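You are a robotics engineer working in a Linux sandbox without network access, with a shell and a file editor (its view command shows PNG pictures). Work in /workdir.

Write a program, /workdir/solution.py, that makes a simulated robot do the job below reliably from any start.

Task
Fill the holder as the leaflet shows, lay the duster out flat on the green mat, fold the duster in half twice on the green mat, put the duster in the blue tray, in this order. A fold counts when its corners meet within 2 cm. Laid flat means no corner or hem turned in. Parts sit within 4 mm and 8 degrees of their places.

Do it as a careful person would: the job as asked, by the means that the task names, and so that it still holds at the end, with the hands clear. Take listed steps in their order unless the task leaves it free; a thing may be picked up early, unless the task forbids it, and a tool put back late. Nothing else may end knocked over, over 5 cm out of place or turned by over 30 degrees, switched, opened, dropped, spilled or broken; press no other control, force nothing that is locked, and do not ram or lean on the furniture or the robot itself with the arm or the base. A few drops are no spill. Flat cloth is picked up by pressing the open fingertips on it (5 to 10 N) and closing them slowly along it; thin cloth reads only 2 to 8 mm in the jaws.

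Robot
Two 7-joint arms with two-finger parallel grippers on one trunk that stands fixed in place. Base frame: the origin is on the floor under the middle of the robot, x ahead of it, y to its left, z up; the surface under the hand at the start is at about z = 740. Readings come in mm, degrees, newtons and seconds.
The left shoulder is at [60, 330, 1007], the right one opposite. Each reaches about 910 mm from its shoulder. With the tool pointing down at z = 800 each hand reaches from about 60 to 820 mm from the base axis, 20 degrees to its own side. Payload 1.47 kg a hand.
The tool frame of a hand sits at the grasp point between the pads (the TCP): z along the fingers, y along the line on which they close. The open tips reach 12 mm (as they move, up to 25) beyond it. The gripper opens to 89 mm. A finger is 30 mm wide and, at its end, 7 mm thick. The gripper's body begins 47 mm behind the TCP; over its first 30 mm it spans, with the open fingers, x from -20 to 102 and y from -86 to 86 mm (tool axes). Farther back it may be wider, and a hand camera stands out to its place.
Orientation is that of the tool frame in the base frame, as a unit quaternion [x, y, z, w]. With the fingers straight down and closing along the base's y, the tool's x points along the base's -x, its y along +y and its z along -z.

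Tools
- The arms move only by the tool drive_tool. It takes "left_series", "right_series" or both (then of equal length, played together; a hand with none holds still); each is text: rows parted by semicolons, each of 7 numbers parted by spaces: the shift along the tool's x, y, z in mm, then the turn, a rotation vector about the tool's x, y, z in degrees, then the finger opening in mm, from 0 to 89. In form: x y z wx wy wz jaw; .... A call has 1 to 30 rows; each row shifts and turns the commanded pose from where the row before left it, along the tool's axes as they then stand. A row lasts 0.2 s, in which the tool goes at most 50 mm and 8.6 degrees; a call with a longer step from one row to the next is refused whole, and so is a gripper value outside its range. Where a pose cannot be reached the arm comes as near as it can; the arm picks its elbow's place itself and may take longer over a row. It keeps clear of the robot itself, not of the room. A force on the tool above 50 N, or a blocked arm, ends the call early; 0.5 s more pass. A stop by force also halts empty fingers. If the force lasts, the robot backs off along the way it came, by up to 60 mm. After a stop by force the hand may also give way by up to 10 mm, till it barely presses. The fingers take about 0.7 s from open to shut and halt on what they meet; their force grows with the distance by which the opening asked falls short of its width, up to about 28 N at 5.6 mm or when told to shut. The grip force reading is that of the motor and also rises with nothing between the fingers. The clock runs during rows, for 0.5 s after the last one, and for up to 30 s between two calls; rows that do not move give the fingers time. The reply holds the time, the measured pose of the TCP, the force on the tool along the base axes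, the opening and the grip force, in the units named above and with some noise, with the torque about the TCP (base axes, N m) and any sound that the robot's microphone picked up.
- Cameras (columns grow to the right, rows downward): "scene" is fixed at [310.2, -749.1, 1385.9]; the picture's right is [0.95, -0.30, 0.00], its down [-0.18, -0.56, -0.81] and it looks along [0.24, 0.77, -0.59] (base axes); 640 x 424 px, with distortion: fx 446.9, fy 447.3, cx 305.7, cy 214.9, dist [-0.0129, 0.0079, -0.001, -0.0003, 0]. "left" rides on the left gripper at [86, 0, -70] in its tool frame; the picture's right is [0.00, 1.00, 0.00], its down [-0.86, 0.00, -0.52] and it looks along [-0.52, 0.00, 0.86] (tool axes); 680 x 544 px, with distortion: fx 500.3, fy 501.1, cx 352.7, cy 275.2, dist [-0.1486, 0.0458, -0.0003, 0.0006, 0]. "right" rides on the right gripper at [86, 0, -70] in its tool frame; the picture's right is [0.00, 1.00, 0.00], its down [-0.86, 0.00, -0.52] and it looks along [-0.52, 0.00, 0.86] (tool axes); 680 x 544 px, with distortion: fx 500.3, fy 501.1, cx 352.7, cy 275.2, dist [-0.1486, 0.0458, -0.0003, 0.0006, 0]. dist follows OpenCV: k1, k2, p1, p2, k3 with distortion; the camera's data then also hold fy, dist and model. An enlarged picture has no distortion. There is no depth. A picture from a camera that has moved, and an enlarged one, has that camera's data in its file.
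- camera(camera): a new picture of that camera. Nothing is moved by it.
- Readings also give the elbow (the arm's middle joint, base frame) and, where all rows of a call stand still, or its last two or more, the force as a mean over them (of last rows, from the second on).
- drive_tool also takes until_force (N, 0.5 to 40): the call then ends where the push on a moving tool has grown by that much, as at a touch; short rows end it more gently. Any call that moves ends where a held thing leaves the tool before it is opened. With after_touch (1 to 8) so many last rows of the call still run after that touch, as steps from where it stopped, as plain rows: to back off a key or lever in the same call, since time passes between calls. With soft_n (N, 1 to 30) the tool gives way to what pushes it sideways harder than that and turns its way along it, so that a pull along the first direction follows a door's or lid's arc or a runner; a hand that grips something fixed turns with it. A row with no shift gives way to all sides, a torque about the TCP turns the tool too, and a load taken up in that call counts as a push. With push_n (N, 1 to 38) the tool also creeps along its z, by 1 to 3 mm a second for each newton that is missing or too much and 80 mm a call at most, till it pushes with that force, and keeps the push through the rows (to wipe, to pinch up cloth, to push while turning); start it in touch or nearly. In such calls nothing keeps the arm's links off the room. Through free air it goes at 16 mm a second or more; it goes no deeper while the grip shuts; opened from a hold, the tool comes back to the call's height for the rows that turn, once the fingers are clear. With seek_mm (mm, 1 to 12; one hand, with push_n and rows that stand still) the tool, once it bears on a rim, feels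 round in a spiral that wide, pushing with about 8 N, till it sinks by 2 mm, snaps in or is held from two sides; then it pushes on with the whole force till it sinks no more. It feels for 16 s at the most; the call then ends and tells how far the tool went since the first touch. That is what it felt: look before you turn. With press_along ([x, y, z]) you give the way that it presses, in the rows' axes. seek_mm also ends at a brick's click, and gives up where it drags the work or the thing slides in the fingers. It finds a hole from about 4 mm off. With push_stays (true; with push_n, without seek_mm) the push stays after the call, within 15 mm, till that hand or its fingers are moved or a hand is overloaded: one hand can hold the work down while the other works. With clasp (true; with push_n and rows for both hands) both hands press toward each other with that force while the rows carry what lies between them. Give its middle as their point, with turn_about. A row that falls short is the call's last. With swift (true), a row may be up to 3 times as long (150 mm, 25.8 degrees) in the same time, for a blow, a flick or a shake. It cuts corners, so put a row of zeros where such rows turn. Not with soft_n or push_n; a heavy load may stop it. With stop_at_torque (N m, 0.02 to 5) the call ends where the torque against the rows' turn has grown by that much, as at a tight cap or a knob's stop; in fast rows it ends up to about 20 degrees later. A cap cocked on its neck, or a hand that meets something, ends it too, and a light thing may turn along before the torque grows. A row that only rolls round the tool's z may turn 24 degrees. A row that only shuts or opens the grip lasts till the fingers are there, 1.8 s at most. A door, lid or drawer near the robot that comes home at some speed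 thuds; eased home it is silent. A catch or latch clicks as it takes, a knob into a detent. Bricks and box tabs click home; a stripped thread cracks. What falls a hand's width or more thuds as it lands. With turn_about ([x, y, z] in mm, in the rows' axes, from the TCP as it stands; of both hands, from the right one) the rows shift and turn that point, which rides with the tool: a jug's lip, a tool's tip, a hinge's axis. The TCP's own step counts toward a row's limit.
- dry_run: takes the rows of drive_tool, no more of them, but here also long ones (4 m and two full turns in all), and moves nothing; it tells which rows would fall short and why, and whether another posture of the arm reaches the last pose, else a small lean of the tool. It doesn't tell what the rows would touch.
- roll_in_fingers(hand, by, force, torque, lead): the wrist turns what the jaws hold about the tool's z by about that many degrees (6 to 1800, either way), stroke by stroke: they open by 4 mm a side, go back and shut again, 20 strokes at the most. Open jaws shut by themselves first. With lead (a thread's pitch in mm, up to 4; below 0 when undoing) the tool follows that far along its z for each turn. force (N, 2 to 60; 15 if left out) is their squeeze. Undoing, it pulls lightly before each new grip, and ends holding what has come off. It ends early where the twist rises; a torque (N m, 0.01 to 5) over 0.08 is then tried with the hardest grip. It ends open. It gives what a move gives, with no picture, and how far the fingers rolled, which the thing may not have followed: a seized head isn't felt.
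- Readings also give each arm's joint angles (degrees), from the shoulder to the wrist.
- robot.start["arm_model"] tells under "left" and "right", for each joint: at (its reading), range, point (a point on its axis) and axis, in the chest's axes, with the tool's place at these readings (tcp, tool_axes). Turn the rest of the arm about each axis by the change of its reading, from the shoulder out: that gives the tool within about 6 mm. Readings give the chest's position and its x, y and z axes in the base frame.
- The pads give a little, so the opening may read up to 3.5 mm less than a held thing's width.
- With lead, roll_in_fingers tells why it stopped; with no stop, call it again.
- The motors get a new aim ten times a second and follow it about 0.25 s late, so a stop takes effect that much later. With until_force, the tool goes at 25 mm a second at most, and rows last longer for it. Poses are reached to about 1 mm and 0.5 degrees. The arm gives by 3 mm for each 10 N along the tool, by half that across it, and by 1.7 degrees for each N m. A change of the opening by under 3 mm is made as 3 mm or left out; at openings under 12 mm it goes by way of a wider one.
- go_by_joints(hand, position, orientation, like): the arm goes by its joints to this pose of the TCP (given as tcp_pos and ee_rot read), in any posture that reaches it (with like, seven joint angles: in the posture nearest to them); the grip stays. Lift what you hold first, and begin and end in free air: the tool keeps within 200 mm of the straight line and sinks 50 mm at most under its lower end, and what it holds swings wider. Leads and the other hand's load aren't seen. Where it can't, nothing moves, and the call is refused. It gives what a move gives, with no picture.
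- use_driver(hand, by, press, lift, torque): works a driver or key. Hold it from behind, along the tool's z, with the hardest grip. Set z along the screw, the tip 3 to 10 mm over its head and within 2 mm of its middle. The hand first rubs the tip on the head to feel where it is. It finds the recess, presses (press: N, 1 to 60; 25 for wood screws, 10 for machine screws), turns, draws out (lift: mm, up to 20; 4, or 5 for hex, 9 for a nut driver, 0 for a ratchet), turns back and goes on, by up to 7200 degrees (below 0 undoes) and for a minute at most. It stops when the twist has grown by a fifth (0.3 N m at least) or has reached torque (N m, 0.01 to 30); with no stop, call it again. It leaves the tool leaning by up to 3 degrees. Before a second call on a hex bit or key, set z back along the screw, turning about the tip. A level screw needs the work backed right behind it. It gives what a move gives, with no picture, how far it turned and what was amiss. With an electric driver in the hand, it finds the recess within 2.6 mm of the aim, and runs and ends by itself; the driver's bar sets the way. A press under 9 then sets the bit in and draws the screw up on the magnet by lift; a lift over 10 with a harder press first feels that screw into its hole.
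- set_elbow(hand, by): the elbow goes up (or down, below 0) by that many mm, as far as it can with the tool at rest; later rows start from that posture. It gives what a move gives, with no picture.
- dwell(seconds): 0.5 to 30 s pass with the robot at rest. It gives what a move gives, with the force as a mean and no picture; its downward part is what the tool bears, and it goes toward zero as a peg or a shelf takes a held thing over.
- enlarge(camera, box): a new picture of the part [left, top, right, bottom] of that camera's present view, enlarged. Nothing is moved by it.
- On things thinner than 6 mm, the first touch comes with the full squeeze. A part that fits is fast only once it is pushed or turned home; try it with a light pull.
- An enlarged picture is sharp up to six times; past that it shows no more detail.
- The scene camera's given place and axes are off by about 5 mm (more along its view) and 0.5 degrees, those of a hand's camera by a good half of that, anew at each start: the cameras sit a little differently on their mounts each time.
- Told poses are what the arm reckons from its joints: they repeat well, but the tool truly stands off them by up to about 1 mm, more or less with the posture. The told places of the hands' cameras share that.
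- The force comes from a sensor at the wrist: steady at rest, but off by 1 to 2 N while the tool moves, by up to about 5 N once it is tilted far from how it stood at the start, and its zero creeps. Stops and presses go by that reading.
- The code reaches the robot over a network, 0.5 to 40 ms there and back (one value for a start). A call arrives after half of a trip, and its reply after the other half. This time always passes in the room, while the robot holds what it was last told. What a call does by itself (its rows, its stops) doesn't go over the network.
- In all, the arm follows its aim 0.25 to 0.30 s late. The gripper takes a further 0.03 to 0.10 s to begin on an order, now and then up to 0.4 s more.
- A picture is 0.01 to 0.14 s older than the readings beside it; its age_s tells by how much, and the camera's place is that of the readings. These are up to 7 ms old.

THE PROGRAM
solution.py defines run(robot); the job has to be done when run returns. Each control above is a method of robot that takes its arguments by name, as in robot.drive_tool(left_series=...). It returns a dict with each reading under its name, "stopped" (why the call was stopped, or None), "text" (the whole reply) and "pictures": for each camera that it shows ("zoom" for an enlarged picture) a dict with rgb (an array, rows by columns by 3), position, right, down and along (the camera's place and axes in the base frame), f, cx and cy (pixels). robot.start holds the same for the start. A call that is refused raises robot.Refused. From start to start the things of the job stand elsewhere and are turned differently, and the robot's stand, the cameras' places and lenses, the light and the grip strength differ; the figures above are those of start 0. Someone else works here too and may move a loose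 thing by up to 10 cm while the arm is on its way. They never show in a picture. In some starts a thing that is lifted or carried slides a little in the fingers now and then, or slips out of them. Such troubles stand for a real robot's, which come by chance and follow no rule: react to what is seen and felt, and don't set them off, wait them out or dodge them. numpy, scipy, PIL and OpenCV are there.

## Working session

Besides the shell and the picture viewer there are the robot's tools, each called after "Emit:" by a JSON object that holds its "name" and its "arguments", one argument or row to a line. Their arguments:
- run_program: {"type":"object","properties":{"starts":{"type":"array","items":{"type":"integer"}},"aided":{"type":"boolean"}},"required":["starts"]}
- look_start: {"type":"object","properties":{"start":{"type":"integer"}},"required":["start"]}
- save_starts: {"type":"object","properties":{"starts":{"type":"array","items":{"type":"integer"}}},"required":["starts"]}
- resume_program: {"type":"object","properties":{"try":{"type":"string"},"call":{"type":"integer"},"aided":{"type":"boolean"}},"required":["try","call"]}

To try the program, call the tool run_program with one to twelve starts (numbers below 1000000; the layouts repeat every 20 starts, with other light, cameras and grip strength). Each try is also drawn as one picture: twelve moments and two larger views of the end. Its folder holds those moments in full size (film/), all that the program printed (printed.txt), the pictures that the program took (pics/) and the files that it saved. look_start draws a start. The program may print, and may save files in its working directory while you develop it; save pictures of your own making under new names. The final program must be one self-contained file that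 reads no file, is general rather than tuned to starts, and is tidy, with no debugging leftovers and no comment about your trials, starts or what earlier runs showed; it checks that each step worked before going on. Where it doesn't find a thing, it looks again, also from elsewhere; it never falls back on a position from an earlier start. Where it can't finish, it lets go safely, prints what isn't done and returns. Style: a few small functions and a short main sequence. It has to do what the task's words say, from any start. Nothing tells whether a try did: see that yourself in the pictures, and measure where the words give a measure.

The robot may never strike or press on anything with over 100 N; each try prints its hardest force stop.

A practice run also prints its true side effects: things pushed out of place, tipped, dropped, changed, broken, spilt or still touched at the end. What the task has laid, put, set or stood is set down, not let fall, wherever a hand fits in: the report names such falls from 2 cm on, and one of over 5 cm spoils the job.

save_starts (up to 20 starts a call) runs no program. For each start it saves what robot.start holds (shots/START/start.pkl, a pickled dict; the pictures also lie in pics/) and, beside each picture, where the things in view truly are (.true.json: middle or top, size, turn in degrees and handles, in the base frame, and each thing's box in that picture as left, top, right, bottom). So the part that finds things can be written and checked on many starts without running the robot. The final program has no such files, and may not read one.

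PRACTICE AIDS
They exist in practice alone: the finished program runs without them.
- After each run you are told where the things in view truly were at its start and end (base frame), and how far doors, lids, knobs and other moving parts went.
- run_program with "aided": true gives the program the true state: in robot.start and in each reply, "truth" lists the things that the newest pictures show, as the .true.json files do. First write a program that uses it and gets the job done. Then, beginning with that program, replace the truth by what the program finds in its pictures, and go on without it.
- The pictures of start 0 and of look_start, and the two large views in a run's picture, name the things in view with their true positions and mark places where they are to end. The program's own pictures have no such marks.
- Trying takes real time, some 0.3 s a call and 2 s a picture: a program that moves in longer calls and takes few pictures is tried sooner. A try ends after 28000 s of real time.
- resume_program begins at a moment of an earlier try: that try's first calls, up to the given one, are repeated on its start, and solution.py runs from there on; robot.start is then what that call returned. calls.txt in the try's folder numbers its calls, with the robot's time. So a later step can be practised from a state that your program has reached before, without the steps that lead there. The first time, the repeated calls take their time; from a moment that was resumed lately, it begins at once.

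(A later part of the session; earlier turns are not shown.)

```bash
cd /workdir && cat src/3_arms.py src/4_holder.py
```

```text
# ---------------------------------------------------------------- the arms

PLAIN_POSTURE = [-10, -35, 0, 135, 0, 63, 0]


def shoulder(hand):
    return np.array([60.0, 330.0 * SIDE[hand], 1007.0])


def other(hand):
    return "left" if hand == "right" else "right"


def easy_yaw(hand, place):
    """The yaw at which the wrist is in the middle of its range."""
    return bearing(place[:3] - shoulder(hand)) + 180 * SIDE[hand]


def strain(hand, pose):
    """How awkward a pose is for an arm; over 100 it is out of reach."""
    along = tool_axes(pose)[:, 2]
    flange = pose[:3] - 247 * along
    span = flange - shoulder(hand)
    wrist = span - 76 * unit(span - (span @ along) * along)
    stretch = length(wrist)
    elbow = np.arccos(np.clip((stretch ** 2 + 351 ** 2 - 298 ** 2) / (702 * stretch), -1, 1))
    forearm = np.degrees(np.arcsin(wrist[2] / stretch) - elbow) - 13
    bend = forearm + 90 - np.degrees(np.arctan2(along @ heading(bearing(span)), -along[2]))
    twist = abs(wrap(pose[3] - easy_yaw(hand, flange)))
    return (max(0, stretch - 560) / 5 + max(0, 240 - stretch) / 3 + 100 * (not 160 < stretch < 635)
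            + 30 * ramp(bend, 15, -5) + twist / 15 + 10 * max(0, twist - 150))


def gripper_boxes(jaw):
    """The fingers, knuckles, body, camera and plug as boxes in the tool frame."""
    knuckles = 68 + jaw / 5
    return np.array(finger_boxes(jaw) + [
        ((-11, 11), (-knuckles, knuckles), (-80, -38)), ((-24, 24), (-64, 64), (-80, -47)),
        ((-38, 38), (-60, 60), (-250, -80)), ((68, 106), (-22, 22), (-110, -58)), ((-70, 0), (-21, 21), (-150, -88))])


def clearance(pose, jaw, obstacles):
    """The gap between the gripper and a cloud of points, or 20 if it is wider."""
    boxes = gripper_boxes(jaw)
    local = (obstacles - pose[:3]) @ tool_axes(pose)
    local = local[((local > boxes.min(axis=(0, 2)) - 20) & (local < boxes.max(axis=(0, 2)) + 20)).all(axis=1)]
    over = np.abs(local[:, None] - boxes.mean(axis=2)) - np.ptp(boxes, axis=2) / 2
    return (length(np.maximum(over, 0)) + np.minimum(over.max(axis=2), 0)).min(initial=20)


def crowding(pose, jaw, obstacles):
    """A cost for coming near things; over 100 the gripper would touch them."""
    gap = clearance(pose, jaw, obstacles)
    return max(0, 20 - gap) + 10 * max(0, 8 - gap)


def gripper_points(pose, jaw):
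    return pose[:3] + np.vstack([box_points(box, 25) for box in gripper_boxes(jaw)]) @ tool_axes(pose).T


def hands_meet(steps, jaws):
    """Whether the two grippers would touch each other on their way through some poses."""
    gaps = [clearance(left, jaws["left"], gripper_points(right, jaws["right"]))
            for left, right in zip(steps["left"], steps["right"])]
    return min(gaps) < min(6, gaps[0] - 2)


def view_pose(hand, eye, yaw=180):
    """A pose within reach from which the camera looks down from eye, or from near it at the same spot."""
    back = unit(at_height(shoulder(hand), eye[2]) - eye)
    for retreat in range(0, 400, 20):
        slant = np.degrees(np.arctan2(retreat * back @ heading(yaw), eye[2] - TABLE_Z))
        pose = pose_with(CAMERA, eye + retreat * back, yaw, PLUMB_LEAN - slant)
        if strain(hand, pose) < 100:
            break
    return pose


def as_text(rows):
    return ";".join(" ".join(f"{value:.3f}" for value in row) for row in rows)


class Arms:
    """Moves the two hands through poses and takes their pictures."""

    def __init__(self, robot):
        self.robot = robot
        self.state = robot.dwell(seconds=0.5)
        self.jaws = dict.fromkeys(SIDE, OPEN)
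        self.white = {}
        self.unreached = {}

    def pose(self, hand):
        place = np.array(self.state[hand + "_tcp_pos"])
        axes = Rotation.from_quat(self.state[hand + "_ee_rot"]).as_matrix()
        yaw, pitch, roll = Rotation.from_matrix(axes * [-1, 1, -1]).as_euler("ZYX", degrees=True)
        about = easy_yaw(hand, place) + SIDE[hand] * self.state[hand + "_joint angles"][6]
        return np.array([*place, about + wrap(yaw - about), -pitch, roll])

    def opening(self, hand):
        return float(np.clip(self.state[hand + "_opening"], 0, OPEN))

    def force(self, hand):
        return np.array(self.state.get(hand + "_mean force", self.state[hand + "_force"]))

    def drive(self, rows, **options):
        """Play rows for one or both hands; tell whether they ran to their end."""
        count = len(next(iter(rows.values())))
        for part in np.array_split(np.arange(count), -(-count // 30)):
            series = {hand + "_series": as_text([steps[k] for k in part]) for hand, steps in rows.items()}
            self.state = self.robot.drive_tool(**series, **options)
            if self.state["stopped"]:
                return False
        return True

    def route(self, hand, path):
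        route = np.vstack([self.unreached.get(hand, self.pose(hand)), path])
        for pose in route[1:]:
            pose[3] = easy_yaw(hand, pose) + wrap(pose[3] - easy_yaw(hand, pose))
        return route

    def rows(self, hand, poses):
        return [[*((b[:3] - a[:3]) @ tool_axes(a)),
                 *Rotation.from_matrix(tool_axes(a).T @ tool_axes(b)).as_rotvec(degrees=True),
                 self.jaws[hand]] for a, b in zip(poses, poses[1:])]

    def move(self, paths, speed=230, jaw=None, settle=0, **options):
        """Take each hand through its poses, in step with the other; tell whether they got there."""
        routes = {hand: self.route(hand, path) for hand, path in paths.items()}
        if jaw is not None:
            self.jaws.update(dict.fromkeys(paths, jaw))
        legs = np.diff(list(routes.values()), axis=1)
        needed = np.maximum(length(legs[..., :3]) / (0.2 * speed),
                            np.minimum(np.abs(legs[..., 3:]).sum(axis=-1), 1.3 * length(legs[..., 3:])) / 8.4)
        times = np.r_[0, np.cumsum(needed.max(axis=0) + 1e-6)]
        ticks = np.linspace(0, times[-1], int(times[-1]) + 2)
        steps = {hand: [self.pose(hand)] * len(ticks) for hand in SIDE}
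        for hand, route in routes.items():
            steps[hand] = list(np.stack([np.interp(ticks, times, column) for column in route.T], axis=1))
        if hands_meet(steps, self.jaws):
            return False
        rows = {hand: self.rows(hand, steps[hand] + steps[hand][-1:] * settle) for hand in routes}
        arrived = ran = self.drive(rows, **options)
        for hand, route in routes.items():
            self.unreached.pop(hand, None)
            if ran and hand + " hand out of reach" in self.state["text"]:
                self.unreached[hand] = route[-1]
                arrived = arrived and length(route[-1, :3] - self.pose(hand)[:3]) < 8
        return arrived

    def shift(self, hands, by, **options):
        return self.move({hand: shifted(self.pose(hand), by) for hand in hands}, **options)

    def grip(self, hands, jaw, steps=1, **options):
        rows = {hand: [[0] * 6 + [width] for width in [*np.linspace(self.opening(hand), jaw, steps + 1)[1:], jaw]]
                for hand in hands}
        self.jaws.update(dict.fromkeys(hands, jaw))
        return self.drive(rows, **options)

    def press_down(self, hand, force, rows, **options):
        down = (-UP @ tool_axes(self.pose(hand))).tolist()
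        return self.drive({hand: [[0] * 6 + [self.jaws[hand]]] * rows}, push_n=force, press_along=down, **options)

    def travel(self, poses, height=920, **options):
        """Go to poses by a way that stays over a height."""
        paths = {}
        for hand, goal in poses.items():
            ends = [self.pose(hand), goal]
            paths[hand] = [shifted(end, UP * max(0, height - end[2])) for end in ends] + [goal]
        return self.move(paths, **options)

    def travel_alone(self, hand, pose, **options):
        """Go to a pose while the other hand makes room."""
        away = {other(hand): self.rest_pose(other(hand))}
        if length(self.pose("left")[:3] - self.pose("right")[:3]) < 280:
            self.travel(away, **options)
        return self.travel({hand: pose, **away}, **options)

    def untwist(self):
        """Bring an empty arm that has wound itself up back into its plain posture."""
        for hand in SIDE:
            if np.abs(self.state[hand + "_joint angles"])[[0, 2, 4]].max() > 100:
                rest = self.rest_pose(hand)
                self.travel_alone(hand, rest, height=1000)
                with suppress(self.robot.Refused):
                    self.state = self.robot.go_by_joints(
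                        hand=hand, position=rest[:3].tolist(), like=PLAIN_POSTURE,
                        orientation=Rotation.from_matrix(tool_axes(rest)).as_quat().tolist())
                    self.unreached.pop(hand, None)

    @staticmethod
    def rest_pose(hand):
        return np.array([430, 400 * SIDE[hand], 1060, 180, -15, 0], float)

    def look(self, hand):
        shot = self.robot.camera(camera=hand)["pictures"][hand]
        if hand not in self.white:
            self.white[hand] = white_of(shot["rgb"])
        return Picture(shot, self.white[hand], self.pose(hand), self.opening(hand))

    def look_with_both(self, centre, height, apart=190, yaw=180):
        """Pictures from both hands, side by side over a place."""
        self.travel({hand: view_pose(hand, at_height(centre, TABLE_Z + height) + [0, side * apart, 0], side * yaw)
                     for hand, side in SIDE.items()}, jaw=OPEN, settle=1)
        return [self.look(hand) for hand in SIDE]


# ---------------------------------------------------------------- what is on the table

UPRIGHT = [UP]
FALLEN = [-UP, *heading(np.arange(0, 360, 12))]


class Table:
    """Where the rigid things were last seen."""

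    def __init__(self):
        self.mat = self.tray = self.holder = self.duster = None
        self.stances = {}
        self.seated, self.handled = set(), set()
        self.heap = np.zeros((0, 3))
        self.trailed = np.zeros(3)

    def hole(self, part):
        return self.holder.centre + part.hole * heading(self.holder.yaw)

    def stance(self, part):
        return Stance(self.hole(part) - HOLE_DEPTH * UP, UP) if part in self.seated else self.stances.get(part)

    def spots(self, centre, half):
        """Places on the table round a centre."""
        spots = grid(at_height(centre, MAT_Z), half, 3).reshape(-1, 3)
        return spots[spots[:, 0] > self.near_edge()]

    def near_edge(self):
        return self.mat.centre[0] - MAT_SIZE[0] / 2 - 22

    def obstacles(self, but=None):
        """A cloud of points on the things that the hands must not touch."""
        clouds = [self.heap]
        for flat, depth in ((self.holder, 24), (self.tray, 16)):
            half = np.divide(flat.size, 2)
            block = box_points(((-half[0], half[0]), (-half[1], half[1]), (-depth, 2)), 8)
            walls = block[(np.abs(block[:, :2]) > half - 1).any(axis=1) | (flat is self.holder)]
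            clouds.append(flat.centre + walls @ [heading(flat.yaw), heading(flat.yaw + 90), UP])
        for part in PARTS:
            stance = self.stance(part)
            if stance and part != but:
                clouds += [stance.foot + stance.axis * level + ring(stance.axis, 16) * radius
                           for low, high, wide, narrow, _ in part.bands
                           for level, radius in np.linspace((low, wide), (high, narrow), int((high - low) / 8) + 2)]
        return np.vstack(clouds)

    def see_holder(self, pictures):
        if self.holder:
            search = (self.holder.centre, 130, self.holder.yaw + np.arange(-60, 61, 4))
        else:
            search = (at_height(self.mat.centre, HOLDER_Z), 390, np.arange(0, 360, 4))
        flat, score = find_flat(pictures, "wood", HOLDER_SIZE, *search, holes_of(PARTS))
        guesses = [flat, self.holder or flat._replace(yaw=flat.yaw + 180)]
        fits = [fit_flat(pictures, "wood", guess, holes_of(set(PARTS) - self.seated)) for guess in guesses]
        flat, share = max(fits, key=lambda fit: fit[1])
        found = share > 0.25 and (score > 0.3 or bool(self.seated))
        self.holder = flat if found else self.holder
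        return found

    def see_square(self, pictures, colour, size, z):
        flat, score = find_flat(pictures, colour, size, np.array([720, -100, z]), 510, np.arange(-45, 45, 3))
        return fit_flat(pictures, colour, flat)[0] if score > 0.55 else None

    def see_part(self, pictures, part, spots):
        stance, score = find_part(pictures, part, spots, UPRIGHT)
        if score < 0.5 or part in self.handled:
            stance, score = max((stance, score), find_part(pictures, part, spots[::2], FALLEN), key=lambda fit: fit[1])
        self.stances[part] = stance if score > 0.35 else None
        return self.stances[part]

    def see_heap(self, pictures):
        points = grid(at_height(self.mat.centre, MAT_Z + 15), 540, 6)
        match, _ = colour_at(pictures, "yellow", points)
        self.heap = points[ndimage.binary_opening(match > 0.6, iterations=3)] + 15 * UP


def survey(arms, table):
    """Find the mat, the tray, the holder and the loose parts, from as many places as it takes."""
    pictures = []
    arms.untwist()
    if table.mat is None:
        for x in (520, 400, 640):
            pictures += arms.look_with_both(np.array([x, 0, 0]), 550)
            table.mat = table.see_square(pictures, "mat", MAT_SIZE, MAT_Z)
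            if table.mat:
                break
        else:
            raise Unfinished("the green mat was not found")
    for ahead, height, apart in ((30, 470, 160), (130, 500, 200), (-40, 500, 260), (60, 550, 330)):
        pictures = pictures[-2:] + arms.look_with_both(table.mat.centre + [ahead, 0, 0], height, apart)
        table.tray = table.see_square(pictures, "blue", TRAY_SIZE, TABLE_Z + 20) or table.tray
        table.see_heap(pictures)
        missing = [part.name for part in PARTS if part not in table.seated
                   and not table.see_part(pictures, part, table.spots(table.mat.centre, 420))]
        missing += ["holder"] * (not table.see_holder(pictures)) + ["blue tray"] * (not table.tray)
        if not missing:
            return
    raise Unfinished("not found: " + ", ".join(missing))


# ---------------------------------------------------------------- filling the holder

PAD = np.array([0.0, 0.0, 12.0])
POKES = np.array([(0, 0), (1.6, 0), (-1.6, 0), (0, 1.6), (0, -1.6), (3.2, 0), (-3.2, 0)])


def best_pose(hand, place, lean, jaw, obstacles, yaws=range(0, 360, 10)):
    """The cost and the pose of the best way to bring the pads to a place."""
    poses = [pose_with(PAD, place, yaw, lean) for yaw in yaws]
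    costs = [max(strain(hand, pose), strain(hand, shifted(pose, 110 * UP))) for pose in poses]
    costs = [cost + (crowding(pose, jaw, obstacles) if cost < 100 else 200) for cost, pose in zip(costs, poses)]
    return min(costs), poses[np.argmin(costs)]


def plan_transfer(table, part, goal):
    """The cost, hand, opening, grasp pose and end pose of the best way to stand a part at goal."""
    stance, obstacles = table.stance(part), table.obstacles(but=part)
    plans = []
    for hand, lean, spare in product(SIDE, (-20, -30, -8), (22, 10)):
        jaw = 2 * part.radius + spare
        taking, grasp = best_pose(hand, stance.foot + stance.axis * part.grip_height, lean, jaw, obstacles)
        putting, end = best_pose(hand, goal + UP * part.grip_height, lean, 2 * part.radius + 8, obstacles)
        plans.append((taking + putting + abs(lean + 20) - spare / 2, hand, jaw, grasp, end))
    return min(plans, key=lambda plan: plan[0])


def look_at_part(arms, table, part, hand, yaw):
    """Look closely at where a part was last seen; tell whether it is still about there."""
    before = table.stance(part)
    middle = before.foot + before.axis * part.height / 2
    views = [view_pose(hand, at_height(middle, 1040) + aside * heading(yaw), yaw) for aside in (75, -95)]
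    for view in sorted(views, key=lambda view: strain(hand, view) > 30):
        arms.travel_alone(hand, view, jaw=OPEN, settle=1)
        after = table.see_part([arms.look(hand)], part, table.spots(middle, 120))
        if after:
            return length(after.foot - before.foot) < 20 and after.axis @ before.axis > 0.9
    return False


def holds(arms, hand, part):
    return abs(arms.opening(hand) - 2 * part.radius) < 4


def let_go(arms, hand, part):
    arms.grip([hand], 2 * part.radius + 8)
    arms.shift([hand], 70 * UP, speed=120)


def take(arms, table, hand, part, jaw, grasp, headroom):
    """Close the fingers on a part; tell whether they hold it."""
    table.handled.add(part)
    table.stances[part] = None
    arms.travel_alone(hand, shifted(grasp, headroom * UP), jaw=jaw, height=905)
    if arms.move({hand: grasp}, speed=40, until_force=4):
        arms.grip([hand], 2 * part.radius - 8, steps=2)
        if holds(arms, hand, part):
            arms.jaws[hand] = 0
            return True
        arms.grip([hand], jaw)
    arms.shift([hand], 90 * UP, speed=120)
    return False


def see_held(arms, hand, part, held, lift, tilt):
    """The stance in the tool frame of a part held over the mat, fitted from a guess."""
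    pose = arms.pose(hand)
    axes = tool_axes(pose)
    guess = Stance(pose[:3] + axes @ held.foot, axes @ held.axis)
    stance, _ = fit_part([arms.look(hand)], part, guess, lift, tilt, (4 + lift, 2.5, 1, 1))
    return Stance((stance.foot - pose[:3]) @ axes, stance.axis @ axes)


def carrying_height(table, part, start, end):
    """The height at which a part's foot passes over all that is near its way."""
    obstacles = table.obstacles(but=part)
    gaps, _ = cKDTree(np.linspace(start[:2], end[:2], 60)).query(obstacles[:, :2])
    under_part = obstacles[gaps < part.radius + 30, 2].max(initial=MAT_Z)
    under_hand = obstacles[gaps < 130, 2].max(initial=MAT_Z) - part.grip_height
    return max(under_part, under_hand) + 20


def carry(arms, table, hand, part, end, clear):
    """Carry the held part to at least a given height over a pose; tell whether it is still held."""
    height = carrying_height(table, part, arms.pose(hand), end) + part.grip_height + PAD[2]
    over = max(end[2] + clear, carrying_height(table, part, end, end) + part.grip_height + PAD[2])
    arrived = arms.travel({hand: shifted(end, (over - end[2]) * UP)}, height, speed=170, settle=1)
    return arrived and holds(arms, hand, part)


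def set_down(arms, table, hand, part, end, held=None):
    """Put the held part on the mat; where its stance in the hand is given, level it first."""
    if carry(arms, table, hand, part, end, 25):
        if held:
            axis = see_held(arms, hand, part, held, 5, 6).axis
            end = np.array([*end[:4], np.degrees(np.arctan2(-axis[0], -axis[2])), 0])
            arms.move({hand: shifted(end, 25 * UP)}, speed=60)
        arms.move({hand: shifted(end, -12 * UP)}, speed=20, until_force=2.5)
    let_go(arms, hand, part)


def free_spot(table, part):
    """A place on the mat with room round it, which both hands reach."""
    spots = grid(table.mat.centre, 120, 15).reshape(-1, 3)
    room, _ = cKDTree(table.obstacles(but=part)[:, :2]).query(spots[:, :2])
    return at_height(spots[np.argmax(np.minimum(room, 120) - length(spots[:, :2] - [430, 0]) / 8)], MAT_Z)


def turn_up(arms, table, part):
    """Bring a fallen part one step nearer to standing: into free room, or a quarter turn up."""
    stance, obstacles, spot = table.stance(part), table.obstacles(but=part), free_spot(table, part)
    lying = abs(stance.axis[2]) < 0.7
    along = min(part.grip_height, part.height / 2 + 10) if lying else part.height / 2
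    place, jaw = stance.foot + stance.axis * along, 2 * part.radius + 20
    yaws = [bearing(stance.axis)] if lying else range(0, 360, 10)
    plans = []
    for hand in SIDE:
        raised = UP * max(0, 22 - part.radius)
        taking, grasp = best_pose(hand, place + raised, -50, jaw, obstacles, yaws)
        putting, end = best_pose(hand, spot + UP * (along if lying else part.radius), 40, jaw, obstacles)
        plans.append((taking + putting, hand, grasp, end))
        if lying:
            raised = UP * max(0, 16 - part.radius)
            for flip in (0, 180):
                taking, grasp = best_pose(hand, place + raised, 0, jaw, obstacles, [yaws[0] + flip])
                turns = easy_yaw(hand, spot) + flip + np.arange(-50, 51, 10)
                putting, end = best_pose(hand, spot + UP * part.radius + raised, 0, jaw, obstacles, turns)
                plans.append((taking + putting + 70, hand, grasp, end))
    cost, hand, grasp, end = min(plans, key=lambda plan: plan[0])
    if cost > 250:
        raise Unfinished(f"the {part.name} has fallen where it cannot be picked up")
    if look_at_part(arms, table, part, hand, easy_yaw(hand, place)):
        now = table.stance(part)
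        grasp = shifted(grasp, at_height(now.foot + now.axis * along - place, 0))
        if take(arms, table, hand, part, jaw, grasp, 2 * part.radius + 15):
            set_down(arms, table, hand, part, end)


def see_hole(arms, table, hand, part):
    """The middle of the part's hole as the hand's camera shows it from close by, or None."""
    picture = arms.look(hand)
    holes = holes_of(set(PARTS) - table.seated)
    fits = []
    for along in (0, -9, 9):
        guess = table.holder._replace(centre=table.holder.centre + along * heading(table.holder.yaw))
        flat, share = fit_flat([picture], "wood", guess, holes, 2.0, (6, 3, 1.2, 1.2))
        hole = Flat(flat.centre + part.hole * heading(flat.yaw), 0, (0, 0))
        rim, rim_share = fit_flat([picture], "wood", hole, holes_of([part._replace(hole=0)]), 0.01, (1.2,))
        if share > 0.3 and rim_share > 0.3 and abs(flat.centre[2] - HOLDER_Z) < 10:
            fits.append((share + rim_share, flat, (hole.centre + rim.centre) / 2))
    if not fits:
        return None
    _, flat, hole = max(fits, key=lambda fit: fit[0])
    table.holder = flat._replace(centre=at_height(flat.centre, HOLDER_Z))
    return hole


def insert(arms, hand, part, held, end, hole):
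    """Lower the held part into the hole, trying beside the aim if need be; tell whether it went home."""
    rim = pose_with(held.foot, hole, *end[3:])
    sight = hole - rim[:3] - tool_axes(rim) @ CAMERA
    rim = shifted(rim, sight * (HOLDER_Z - hole[2]) / sight[2])
    arms.travel({hand: shifted(rim, 22 * UP)}, arms.pose(hand)[2], speed=100)
    depth = 0
    for aside in POKES:
        aim = shifted(rim, aside @ heading([end[3], end[3] + 90]))
        if arms.move({hand: shifted(aim, (4 - depth) * UP)}, speed=25, settle=1, until_force=3):
            arms.move({hand: [shifted(aim, (2 - depth) * UP), shifted(aim, -27 * UP)]}, speed=15, until_force=3)
        if rim[2] - arms.pose(hand)[2] < 16:
            arms.press_down(hand, 4, 6)
        depth = rim[2] - arms.pose(hand)[2]
        if 6 < depth < HOLE_DEPTH + 5:
            return holds(arms, hand, part)
        arms.shift([hand], (max(depth, 0) + 9) * UP, speed=50)
        if abs(depth) > 6:
            break
        depth = min(depth, 0)
    return False


def look_at_holder(arms, table, hand):
    """Find the holder anew with one hand, which may be holding a part."""
    pictures = []
    for aside in (0, 90 * SIDE[hand]):
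        eye = at_height(table.holder.centre, 1150) + [-50, aside, 0]
        arms.travel({hand: view_pose(hand, eye)}, height=960, speed=170, settle=1)
        pictures.append(arms.look(hand))
        if table.see_holder(pictures):
            return True
    return False


def seat(arms, table, part):
    """One go at standing an upright part in its hole."""
    cost, hand, jaw, grasp, end = plan_transfer(table, part, table.hole(part) - HOLE_DEPTH * UP)
    direct = cost < 150
    if not direct:
        cost, hand, jaw, grasp, end = plan_transfer(table, part, free_spot(table, part))
    if not look_at_part(arms, table, part, hand, grasp[3]):
        return
    stance = table.stance(part)
    grasp = pose_with(PAD, stance.foot + stance.axis * part.grip_height, *grasp[3:])
    if not take(arms, table, hand, part, jaw, grasp, part.height - part.grip_height + 22):
        return
    axes = tool_axes(grasp)
    held = Stance((stance.foot - grasp[:3]) @ axes, stance.axis @ axes)
    held = see_held(arms, hand, part, held, 0.2, 1.0)
    for _ in range(2 if direct else 0):
        short = shifted(end, (2 * part.radius + 5) * heading(end[3]))
        if not carry(arms, table, hand, part, short, HOLE_DEPTH + 30):
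            break
        hole = see_hole(arms, table, hand, part)
        if hole is not None and insert(arms, hand, part, held, end, hole):
            let_go(arms, hand, part)
            table.seated.add(part)
            return
        if hole is not None or not look_at_holder(arms, table, hand):
            break
        place = table.hole(part) + UP * (part.grip_height - HOLE_DEPTH)
        cost, end = best_pose(hand, place, grasp[4], 2 * part.radius + 8, table.obstacles(but=part))
        if cost > 150:
            break
    if holds(arms, hand, part):
        place = free_spot(table, part) + UP * part.grip_height
        set_down(arms, table, hand, part, best_pose(hand, place, grasp[4], jaw, table.obstacles(but=part))[1], held)


def check_holder(arms, table):
    """Look at the filled holder, and count a part as loose again if it shows better elsewhere."""
    pictures = arms.look_with_both(table.holder.centre - [110, 0, 0], 420, 140)
    table.see_holder(pictures)
    for part in list(table.seated):
        foot = table.stance(part).foot
        _, home = find_part(pictures, part, grid(foot, 6, 3).reshape(-1, 3), UPRIGHT)
        spots = table.spots(table.mat.centre, 420)
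        if home < 0.25 and table.see_part(pictures, part, spots[outside(table.holder, spots) > 5]):
            table.seated.remove(part)


def fill_holder(arms, table):
    """Stand the parts in their holes, in the leaflet's order."""
    survey(arms, table)
    for _ in range(20):
        part = next(part for part in PARTS if part not in table.seated)
        (seat if table.stance(part).axis[2] > 0.9 else turn_up)(arms, table, part)
        if len(table.seated) == len(PARTS):
            check_holder(arms, table)
            if len(table.seated) == len(PARTS):
                return
            survey(arms, table)
        elif not table.stance(part):
            survey(arms, table)
    raise Unfinished("a part would not go into its hole")
```

```bash
cd /workdir && sed -n 1,300p src/5_cloth.py
```

```text
# ---------------------------------------------------------------- seeing the duster

DUSTER = 275
CLOTH_Z = 746.0
Corner = namedtuple("Corner", "tip inward angle sides")
Cloth = namedtuple("Cloth", "outline centre area corners frame whole")


def outline_corners(outline):
    """The pointed and the widest places of a closed outline that runs anticlockwise in steps of 1 mm."""
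    before, after = np.roll(outline, 22, axis=0) - outline, np.roll(outline, -22, axis=0) - outline
    angles = (bearing(before) - bearing(after)) % 360
    places = list(np.flatnonzero((angles < 128) & (angles == ndimage.minimum_filter1d(angles, 41, mode="wrap"))))
    breadth = outline @ np.cross(longest_chord(outline), UP)
    places += [k for k in (np.argmin(breadth), np.argmax(breadth))
               if length(outline[places] - outline[k]).min(initial=99) > 40]
    corners = []
    for k in places:
        runs = [outline[(k + way * np.arange(4, 400)) % len(outline)] - outline[k] for way in (1, -1)]
        sides = [run[max((n for n in range(20, len(run), 6)
                          if np.abs(np.cross(run[:n], unit(run[n]))[:, 2]).max() < 3 + n / 30), default=15)] for run in runs]
        inward = bearing(runs[0][30]) + (bearing(runs[1][30]) - bearing(runs[0][30])) % 360 / 2
        corners.append(Corner(outline[k], inward, angles[k], np.array(sides)))
    return corners


def longest_chord(outline):
    chords = (outline[::5] - outline[::5, None]).reshape(-1, 3)
    return chords[np.argmax(length(chords))]


def frame_of(outline):
    """Where the four edges of a roughly rectangular outline meet: far left, near left, near right, far right."""
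    box = cv2.boxPoints(cv2.minAreaRect(outline[:, :2].astype(np.float32)))
    frame = np.c_[box, outline[:4, 2]]
    frame = frame[np.argsort(bearing(frame - frame.mean(axis=0)))]
    frame = np.roll(frame, -np.argmin(unit(edges_of(frame))[:, 0]), axis=0)
    for _ in range(3):
        normals = np.cross(unit(edges_of(frame)), UP)[:, :2]
        for k, corner in enumerate(frame):
            distances = length(outline - corner)
            nearby = outline[distances < distances.min() + 55, :2]
            both = normals[[k - 1, k]]
            corner[:2] = np.linalg.lstsq(both, (nearby @ both.T).max(axis=0), rcond=None)[0]
    return frame


def edges_of(frame):
    return np.roll(frame, -1, axis=0) - frame


def see_cloth(picture, table):
    """The duster's outline on the table as one picture shows it, or None."""
    points = grid(picture.on_level(picture.eye + picture.axes[2], CLOTH_Z), 450, 1)
    pixels = picture.pixels(points)
    shown = picture.clear.copy()
    holder = [corners_of(table.holder._replace(size=np.add(HOLDER_SIZE, 6))) - depth * UP for depth in (0, 28)]
    solids = [np.vstack(holder)] + [np.vstack([table.hole(part) + ring(UP, 12) * (part.radius + 6) + level * UP
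                                               for level in (0, part.height - 12)]) for part in PARTS]
    for solid in solids:
        cv2.fillConvexPoly(shown, cv2.convexHull(picture.pixels(solid).astype(np.int32)), 0)
    mask = ndimage.binary_opening(sample(picture.colours["yellow"] * shown, pixels) > 0.5)
    contours, _ = cv2.findContours(mask.T.astype(np.uint8), cv2.RETR_EXTERNAL, cv2.CHAIN_APPROX_NONE)
    contour = max(contours, key=cv2.contourArea, default=None)
    if contour is None or cv2.contourArea(contour) < 2500:
        return None
    cells = tuple(contour[::1 if cv2.contourArea(contour, True) > 0 else -1, 0].T)
    hidden = ndimage.binary_dilation(sample(picture.clear, pixels) < 0.5, iterations=3, border_value=1)[cells]
    rim = ndimage.gaussian_filter1d(points[cells], 1.2, axis=0, mode="wrap")
    along = np.r_[0, np.cumsum(length(np.diff(rim, axis=0)))]
    outline = np.stack([np.interp(np.arange(along[-1]), along, column) for column in rim.T], axis=1)
    corners = [corner for corner in outline_corners(outline)
               if length(rim[hidden] - corner.tip).min(initial=99) > 12 and corner.tip[0] > table.near_edge() + 6]
    moments = cv2.moments(contour)
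    centre = points[0, 0] + [moments["m10"] / moments["m00"], moments["m01"] / moments["m00"], 0]
    return Cloth(outline, centre, moments["m00"], corners, frame_of(outline), hidden.sum() < 10)


def look_at_cloth(arms, table):
    """Look down on the whole duster, from as many places as it takes."""
    arms.untwist()
    elsewhere = iter(table.mat.centre + [x, y, 0] for x, y in product((0, -150, 200), (0, 280, -280)))
    for height in (470,) + (560,) * 8:
        aim = table.duster
        hand = "left" if aim[1] > 0 else "right"
        eye = at_height(aim, TABLE_Z + height) - [0.12 * height, 0, 0]
        arms.travel_alone(hand, view_pose(hand, eye), jaw=OPEN, settle=1)
        cloth = see_cloth(arms.look(hand), table)
        table.duster = cloth.centre if cloth else next(elsewhere)
        if cloth and (cloth.whole or height > 500 and length(aim - cloth.centre) < 15):
            return cloth
    raise Unfinished("the duster was not found")


def dents(cloth):
    """How much is missing from the outline at each corner of its frame."""
    return length(cloth.outline - cloth.frame[:, None]).min(axis=1)


def openness(cloth):
    """The share of the duster that shows from above."""
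    return cloth.area / DUSTER ** 2


def hem_spots(cloth):
    """The four corners of the frame and the middles of its four edges."""
    return np.vstack([cloth.frame, cloth.frame + edges_of(cloth.frame) / 2])


def flaws(cloth):
    """How much of a spread duster seems to be turned in at each of its hem spots."""
    middles, edges = hem_spots(cloth)[4:], edges_of(cloth.frame)
    hems = cloth.outline[np.argmin(length(cloth.outline - middles[:, None]), axis=1)]
    short = DUSTER - length(edges)
    narrow = DUSTER - length(hems - np.roll(hems, 2, axis=0))
    hollow = ((middles - hems) * np.cross(unit(edges), UP)).sum(axis=1)
    return np.r_[np.max([dents(cloth), short - 4, np.roll(short, 1) - 4], axis=0), np.maximum(narrow - 8, hollow - 4)]


def lies_folded(cloth, size):
    """Whether the outline is a full rectangle of a given size."""
    over = np.sort(length(edges_of(cloth.frame))) - np.repeat(size, 2)
    return over.min() > -16 and over.max() < 10 and dents(cloth).max() < 14 and cloth.area > 0.86 * np.prod(size)


# ---------------------------------------------------------------- handling the duster

BITE, AJAR = 36, 16
LEANS = [(lean, 0) for lean in (0, -12, 12, -24, 24, -36, 36)]
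TILTS = sorted(product((0, -15, 15, -35, 35), repeat=2), key=lambda tilt: np.hypot(*tilt))

# A pinch starts at a pose with the fingers a bite apart, and drifts by a shift while they close.
Pinch = namedtuple("Pinch", "cost pose bite drift")


def cheapest(plans):
    return min(plans, key=lambda plan: plan[0])


def fingertips(pose):
    return pose[:3] + tool_axes(pose)[:, 2] * tip_reach(0)


def tip_pose(place, *angles):
    """The pose with the shut fingertips over a place and their lowest corner at its height."""
    return pose_with([0, 0, tip_reach(0)], place + UP * (np.abs(tool_axes(angles)[2, :2]) @ [15, 7]), *angles)


def easy_pose(hand, place, yaw, obstacles, tilts=TILTS, jaw=BITE):
    """The cost and the pose of the most upright way to bring the fingertips to a place and shut them there."""
    best = (np.inf, None)
    for tilt in tilts:
        pose = tip_pose(place, yaw, *tilt)
        cost = 0.7 * np.hypot(*tilt) + strain(hand, pose)
        if cost < best[0]:
            best = cheapest([best, (cost + max(crowding(pose, width, obstacles) for width in {0, jaw}), pose)])
    return best


def walled(obstacles, place, partner):
    """The obstacles and a wall that keeps a hand at a place clear of the other hand at its own."""
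    toward = unit(partner - place)
    wall = grid(np.zeros(3), 160, 16).reshape(-1, 3) @ [np.cross(toward, UP), UP, toward]
    return np.vstack([obstacles, wall + (place + partner) / 2 - 10 * toward + 170 * UP])


def turn_cost(hand, poses):
    """A cost for a hand that would have to turn the long way round between poses."""
    yaws = [easy_yaw(hand, pose) + wrap(pose[3] - easy_yaw(hand, pose)) for pose in poses]
    return 200 * (np.abs(np.diff(yaws)) > 180).sum()


def holding(arms, hands):
    """Those of the hands that have cloth between their fingers."""
    return [hand for hand in hands if arms.jaws[hand] == 0 and arms.opening(hand) > 0.9]


def span(arms):
    return fingertips(arms.pose("left")) - fingertips(arms.pose("right"))


def parted(poses, by):
    """The poses of the hands, a distance farther apart."""
    middle = np.mean([fingertips(pose) for pose in poses.values()], axis=0)
    return {hand: shifted(pose, unit(at_height(fingertips(pose) - middle, 0)) * by / 2) for hand, pose in poses.items()}


def poses_of(arms, hands, rise=0):
    return {hand: shifted(arms.pose(hand), rise * UP) for hand in hands}


def way_out(hand, pose):
    """The poses over a pose and beside that, through which a hand comes and goes while the other one is near."""
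    high = shifted(pose, max(0, 900 - pose[2]) * UP)
    return [high, shifted(high, [min(0, 560 - high[0]), 110 * SIDE[hand], 0])]


def approach(arms, pinches, above):
    """Bring the hands over their pinches; tell whether they got there."""
    overs = {hand: shifted(pinch.pose, above * UP) for hand, pinch in pinches.items()}
    arms.jaws.update({hand: pinch.bite for hand, pinch in pinches.items()})
    if len(overs) == 1:
        return arms.travel_alone(*overs.popitem(), height=900)
    ways = {hand: way_out(hand, pose) for hand, pose in overs.items()}
    if not arms.travel({hand: way[1] for hand, way in ways.items()}, 900):
        return False
    arrived = arms.move({hand: [way[0], overs[hand]] for hand, way in ways.items()})
    if not arrived:
        arms.move(ways)
    return arrived


def shut_on_cloth(arms, drifts):
    """Press the fingertips on the cloth and shut them slowly, while each hand drifts by its shift."""
    arms.drive({hand: [[0] * 6 + [arms.jaws[hand]]] * 4 for hand in drifts}, push_n=6.5)
    count = int(max(arms.jaws[hand] for hand in drifts) / 4.4)
    rows = {}
    for hand, drift in drifts.items():
        widths = np.linspace(arms.jaws[hand], 0, count + 1)
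        x, y, z = drift @ tool_axes(arms.pose(hand)) / count
        rows[hand] = [[x, y, z + tip_reach(a) - tip_reach(b), 0, 0, 0, b] for a, b in zip(widths, widths[1:])] + [[0] * 7]
        arms.jaws[hand] = 0
    arms.drive(rows, push_n=6.5)


def pinch_up(arms, pinches):
    """Pinch the cloth, with a wider bite for a hand that misses; tell whether every hand holds some."""
    for wider in (0, 12):
        empty = {hand: pinch for hand, pinch in pinches.items() if not holding(arms, [hand])}
        if empty:
            arms.jaws.update({hand: pinch.bite + wider for hand, pinch in empty.items()})
            arms.move({hand: [shifted(pinch.pose, 14 * UP), shifted(pinch.pose, -16 * UP)]
                       for hand, pinch in empty.items()}, speed=25, until_force=3)
            shut_on_cloth(arms, {hand: pinch.drift for hand, pinch in empty.items()})
            arms.shift(empty, 18 * UP, speed=60)
    return len(holding(arms, pinches)) == len(pinches)


def withdraw(arms, hands):
    arms.move({hand: way_out(hand, arms.pose(hand)) for hand in hands}, speed=180)


def release(arms, hands, onward=0 * UP):
    """Open the fingers, brush what they held over by a shift, and withdraw."""
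    arms.grip(hands, 26, steps=2)
    arms.shift(hands, onward + 6 * UP, speed=80)
    withdraw(arms, hands)


def take_cloth(arms, pinches):
    """Pinch the cloth with every hand, or else leave it as it lay; tell whether it is held."""
    held = pinch_up(arms, pinches)
    if not held:
        release(arms, pinches)
    return held


# ---------------------------------------------------------------- laying the duster flat

def laying_place(table, size=(DUSTER, DUSTER)):
    """The middle of a free rectangle, as much on the mat as can be, where the duster is to lie."""
    edge = box_points([(-side / 2, side / 2) for side in (*size, 0)], 15)
    shifts = grid(np.zeros(3), 90, 5).reshape(-1, 3)
    places = table.mat.centre + shifts
    holder, tray = (outside(flat, places[:, None] + edge).min(axis=1) for flat in (table.holder, table.tray))
    off_mat = np.maximum(np.abs(shifts[:, :2]) - np.subtract(MAT_SIZE, size) / 2 + 8, 0)
    cost = (0.2 * length(shifts) + off_mat.sum(axis=1) + 4 * np.maximum(off_mat[:, 0] - 12, 0)
            + 0.5 * np.maximum(65 - holder, 0) + 6 * np.maximum(14 - holder, 0)
            + 0.5 * np.maximum(40 - tray, 0) + 4 * np.maximum(16 - tray, 0))
    return at_height(places[np.argmin(cost)], CLOTH_Z)


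def corner_pinches(hand, corner, point, line, obstacles):
    """The ways to pinch a corner at a point, into a pleat that runs about along a line."""
    for flip, turn in product((0, 180), (0, -25, 25, -50, 50)):
        cost, pose = easy_pose(hand, point, line + flip + turn, obstacles, LEANS)
        across = tool_axes(pose)[:, 1]
        yield Pinch(cost + abs(turn) / 2, pose, BITE, 0.45 * BITE * across * (across @ heading(corner.inward)))


def trail_path(table, hand, pose):
    """The cost and the poses of a way to lift the duster with one hand and trail it across the mat."""
    obstacles, place, side = table.obstacles(), laying_place(table), SIDE[hand]
    way = [at_height(fingertips(pose), 940)]
    way += [place + [x, 50 + side * y, z] for x, y, z in ((-20, -170, 360), (-35, 150, 35), (-35, 175, 10))]
    costs, path = zip(*(easy_pose(hand, point, side * 90, obstacles) for point in way))
    return max(costs), [shifted(pose, max(0, 900 - pose[2]) * UP), *path]


def trail_across(arms, table, hand):
    arms.move({hand: trail_path(table, hand, arms.pose(hand))[1]}, speed=140)
    release(arms, [hand], 20 * heading(SIDE[hand] * 90))
    table.duster, table.trailed = laying_place(table), heading(SIDE[hand] * 90)


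def drag_out(arms, table, corner):
    """Lift the duster by one corner and trail it across the mat; tell whether that was tried."""
    obstacles, point = table.obstacles(), corner.tip + 12 * heading(corner.inward)
    _, hand, pinch = cheapest((pinch.cost - 15 * side, hand, pinch) for hand, side in SIDE.items()
                              for pinch in corner_pinches(hand, corner, point, corner.inward, obstacles))
```

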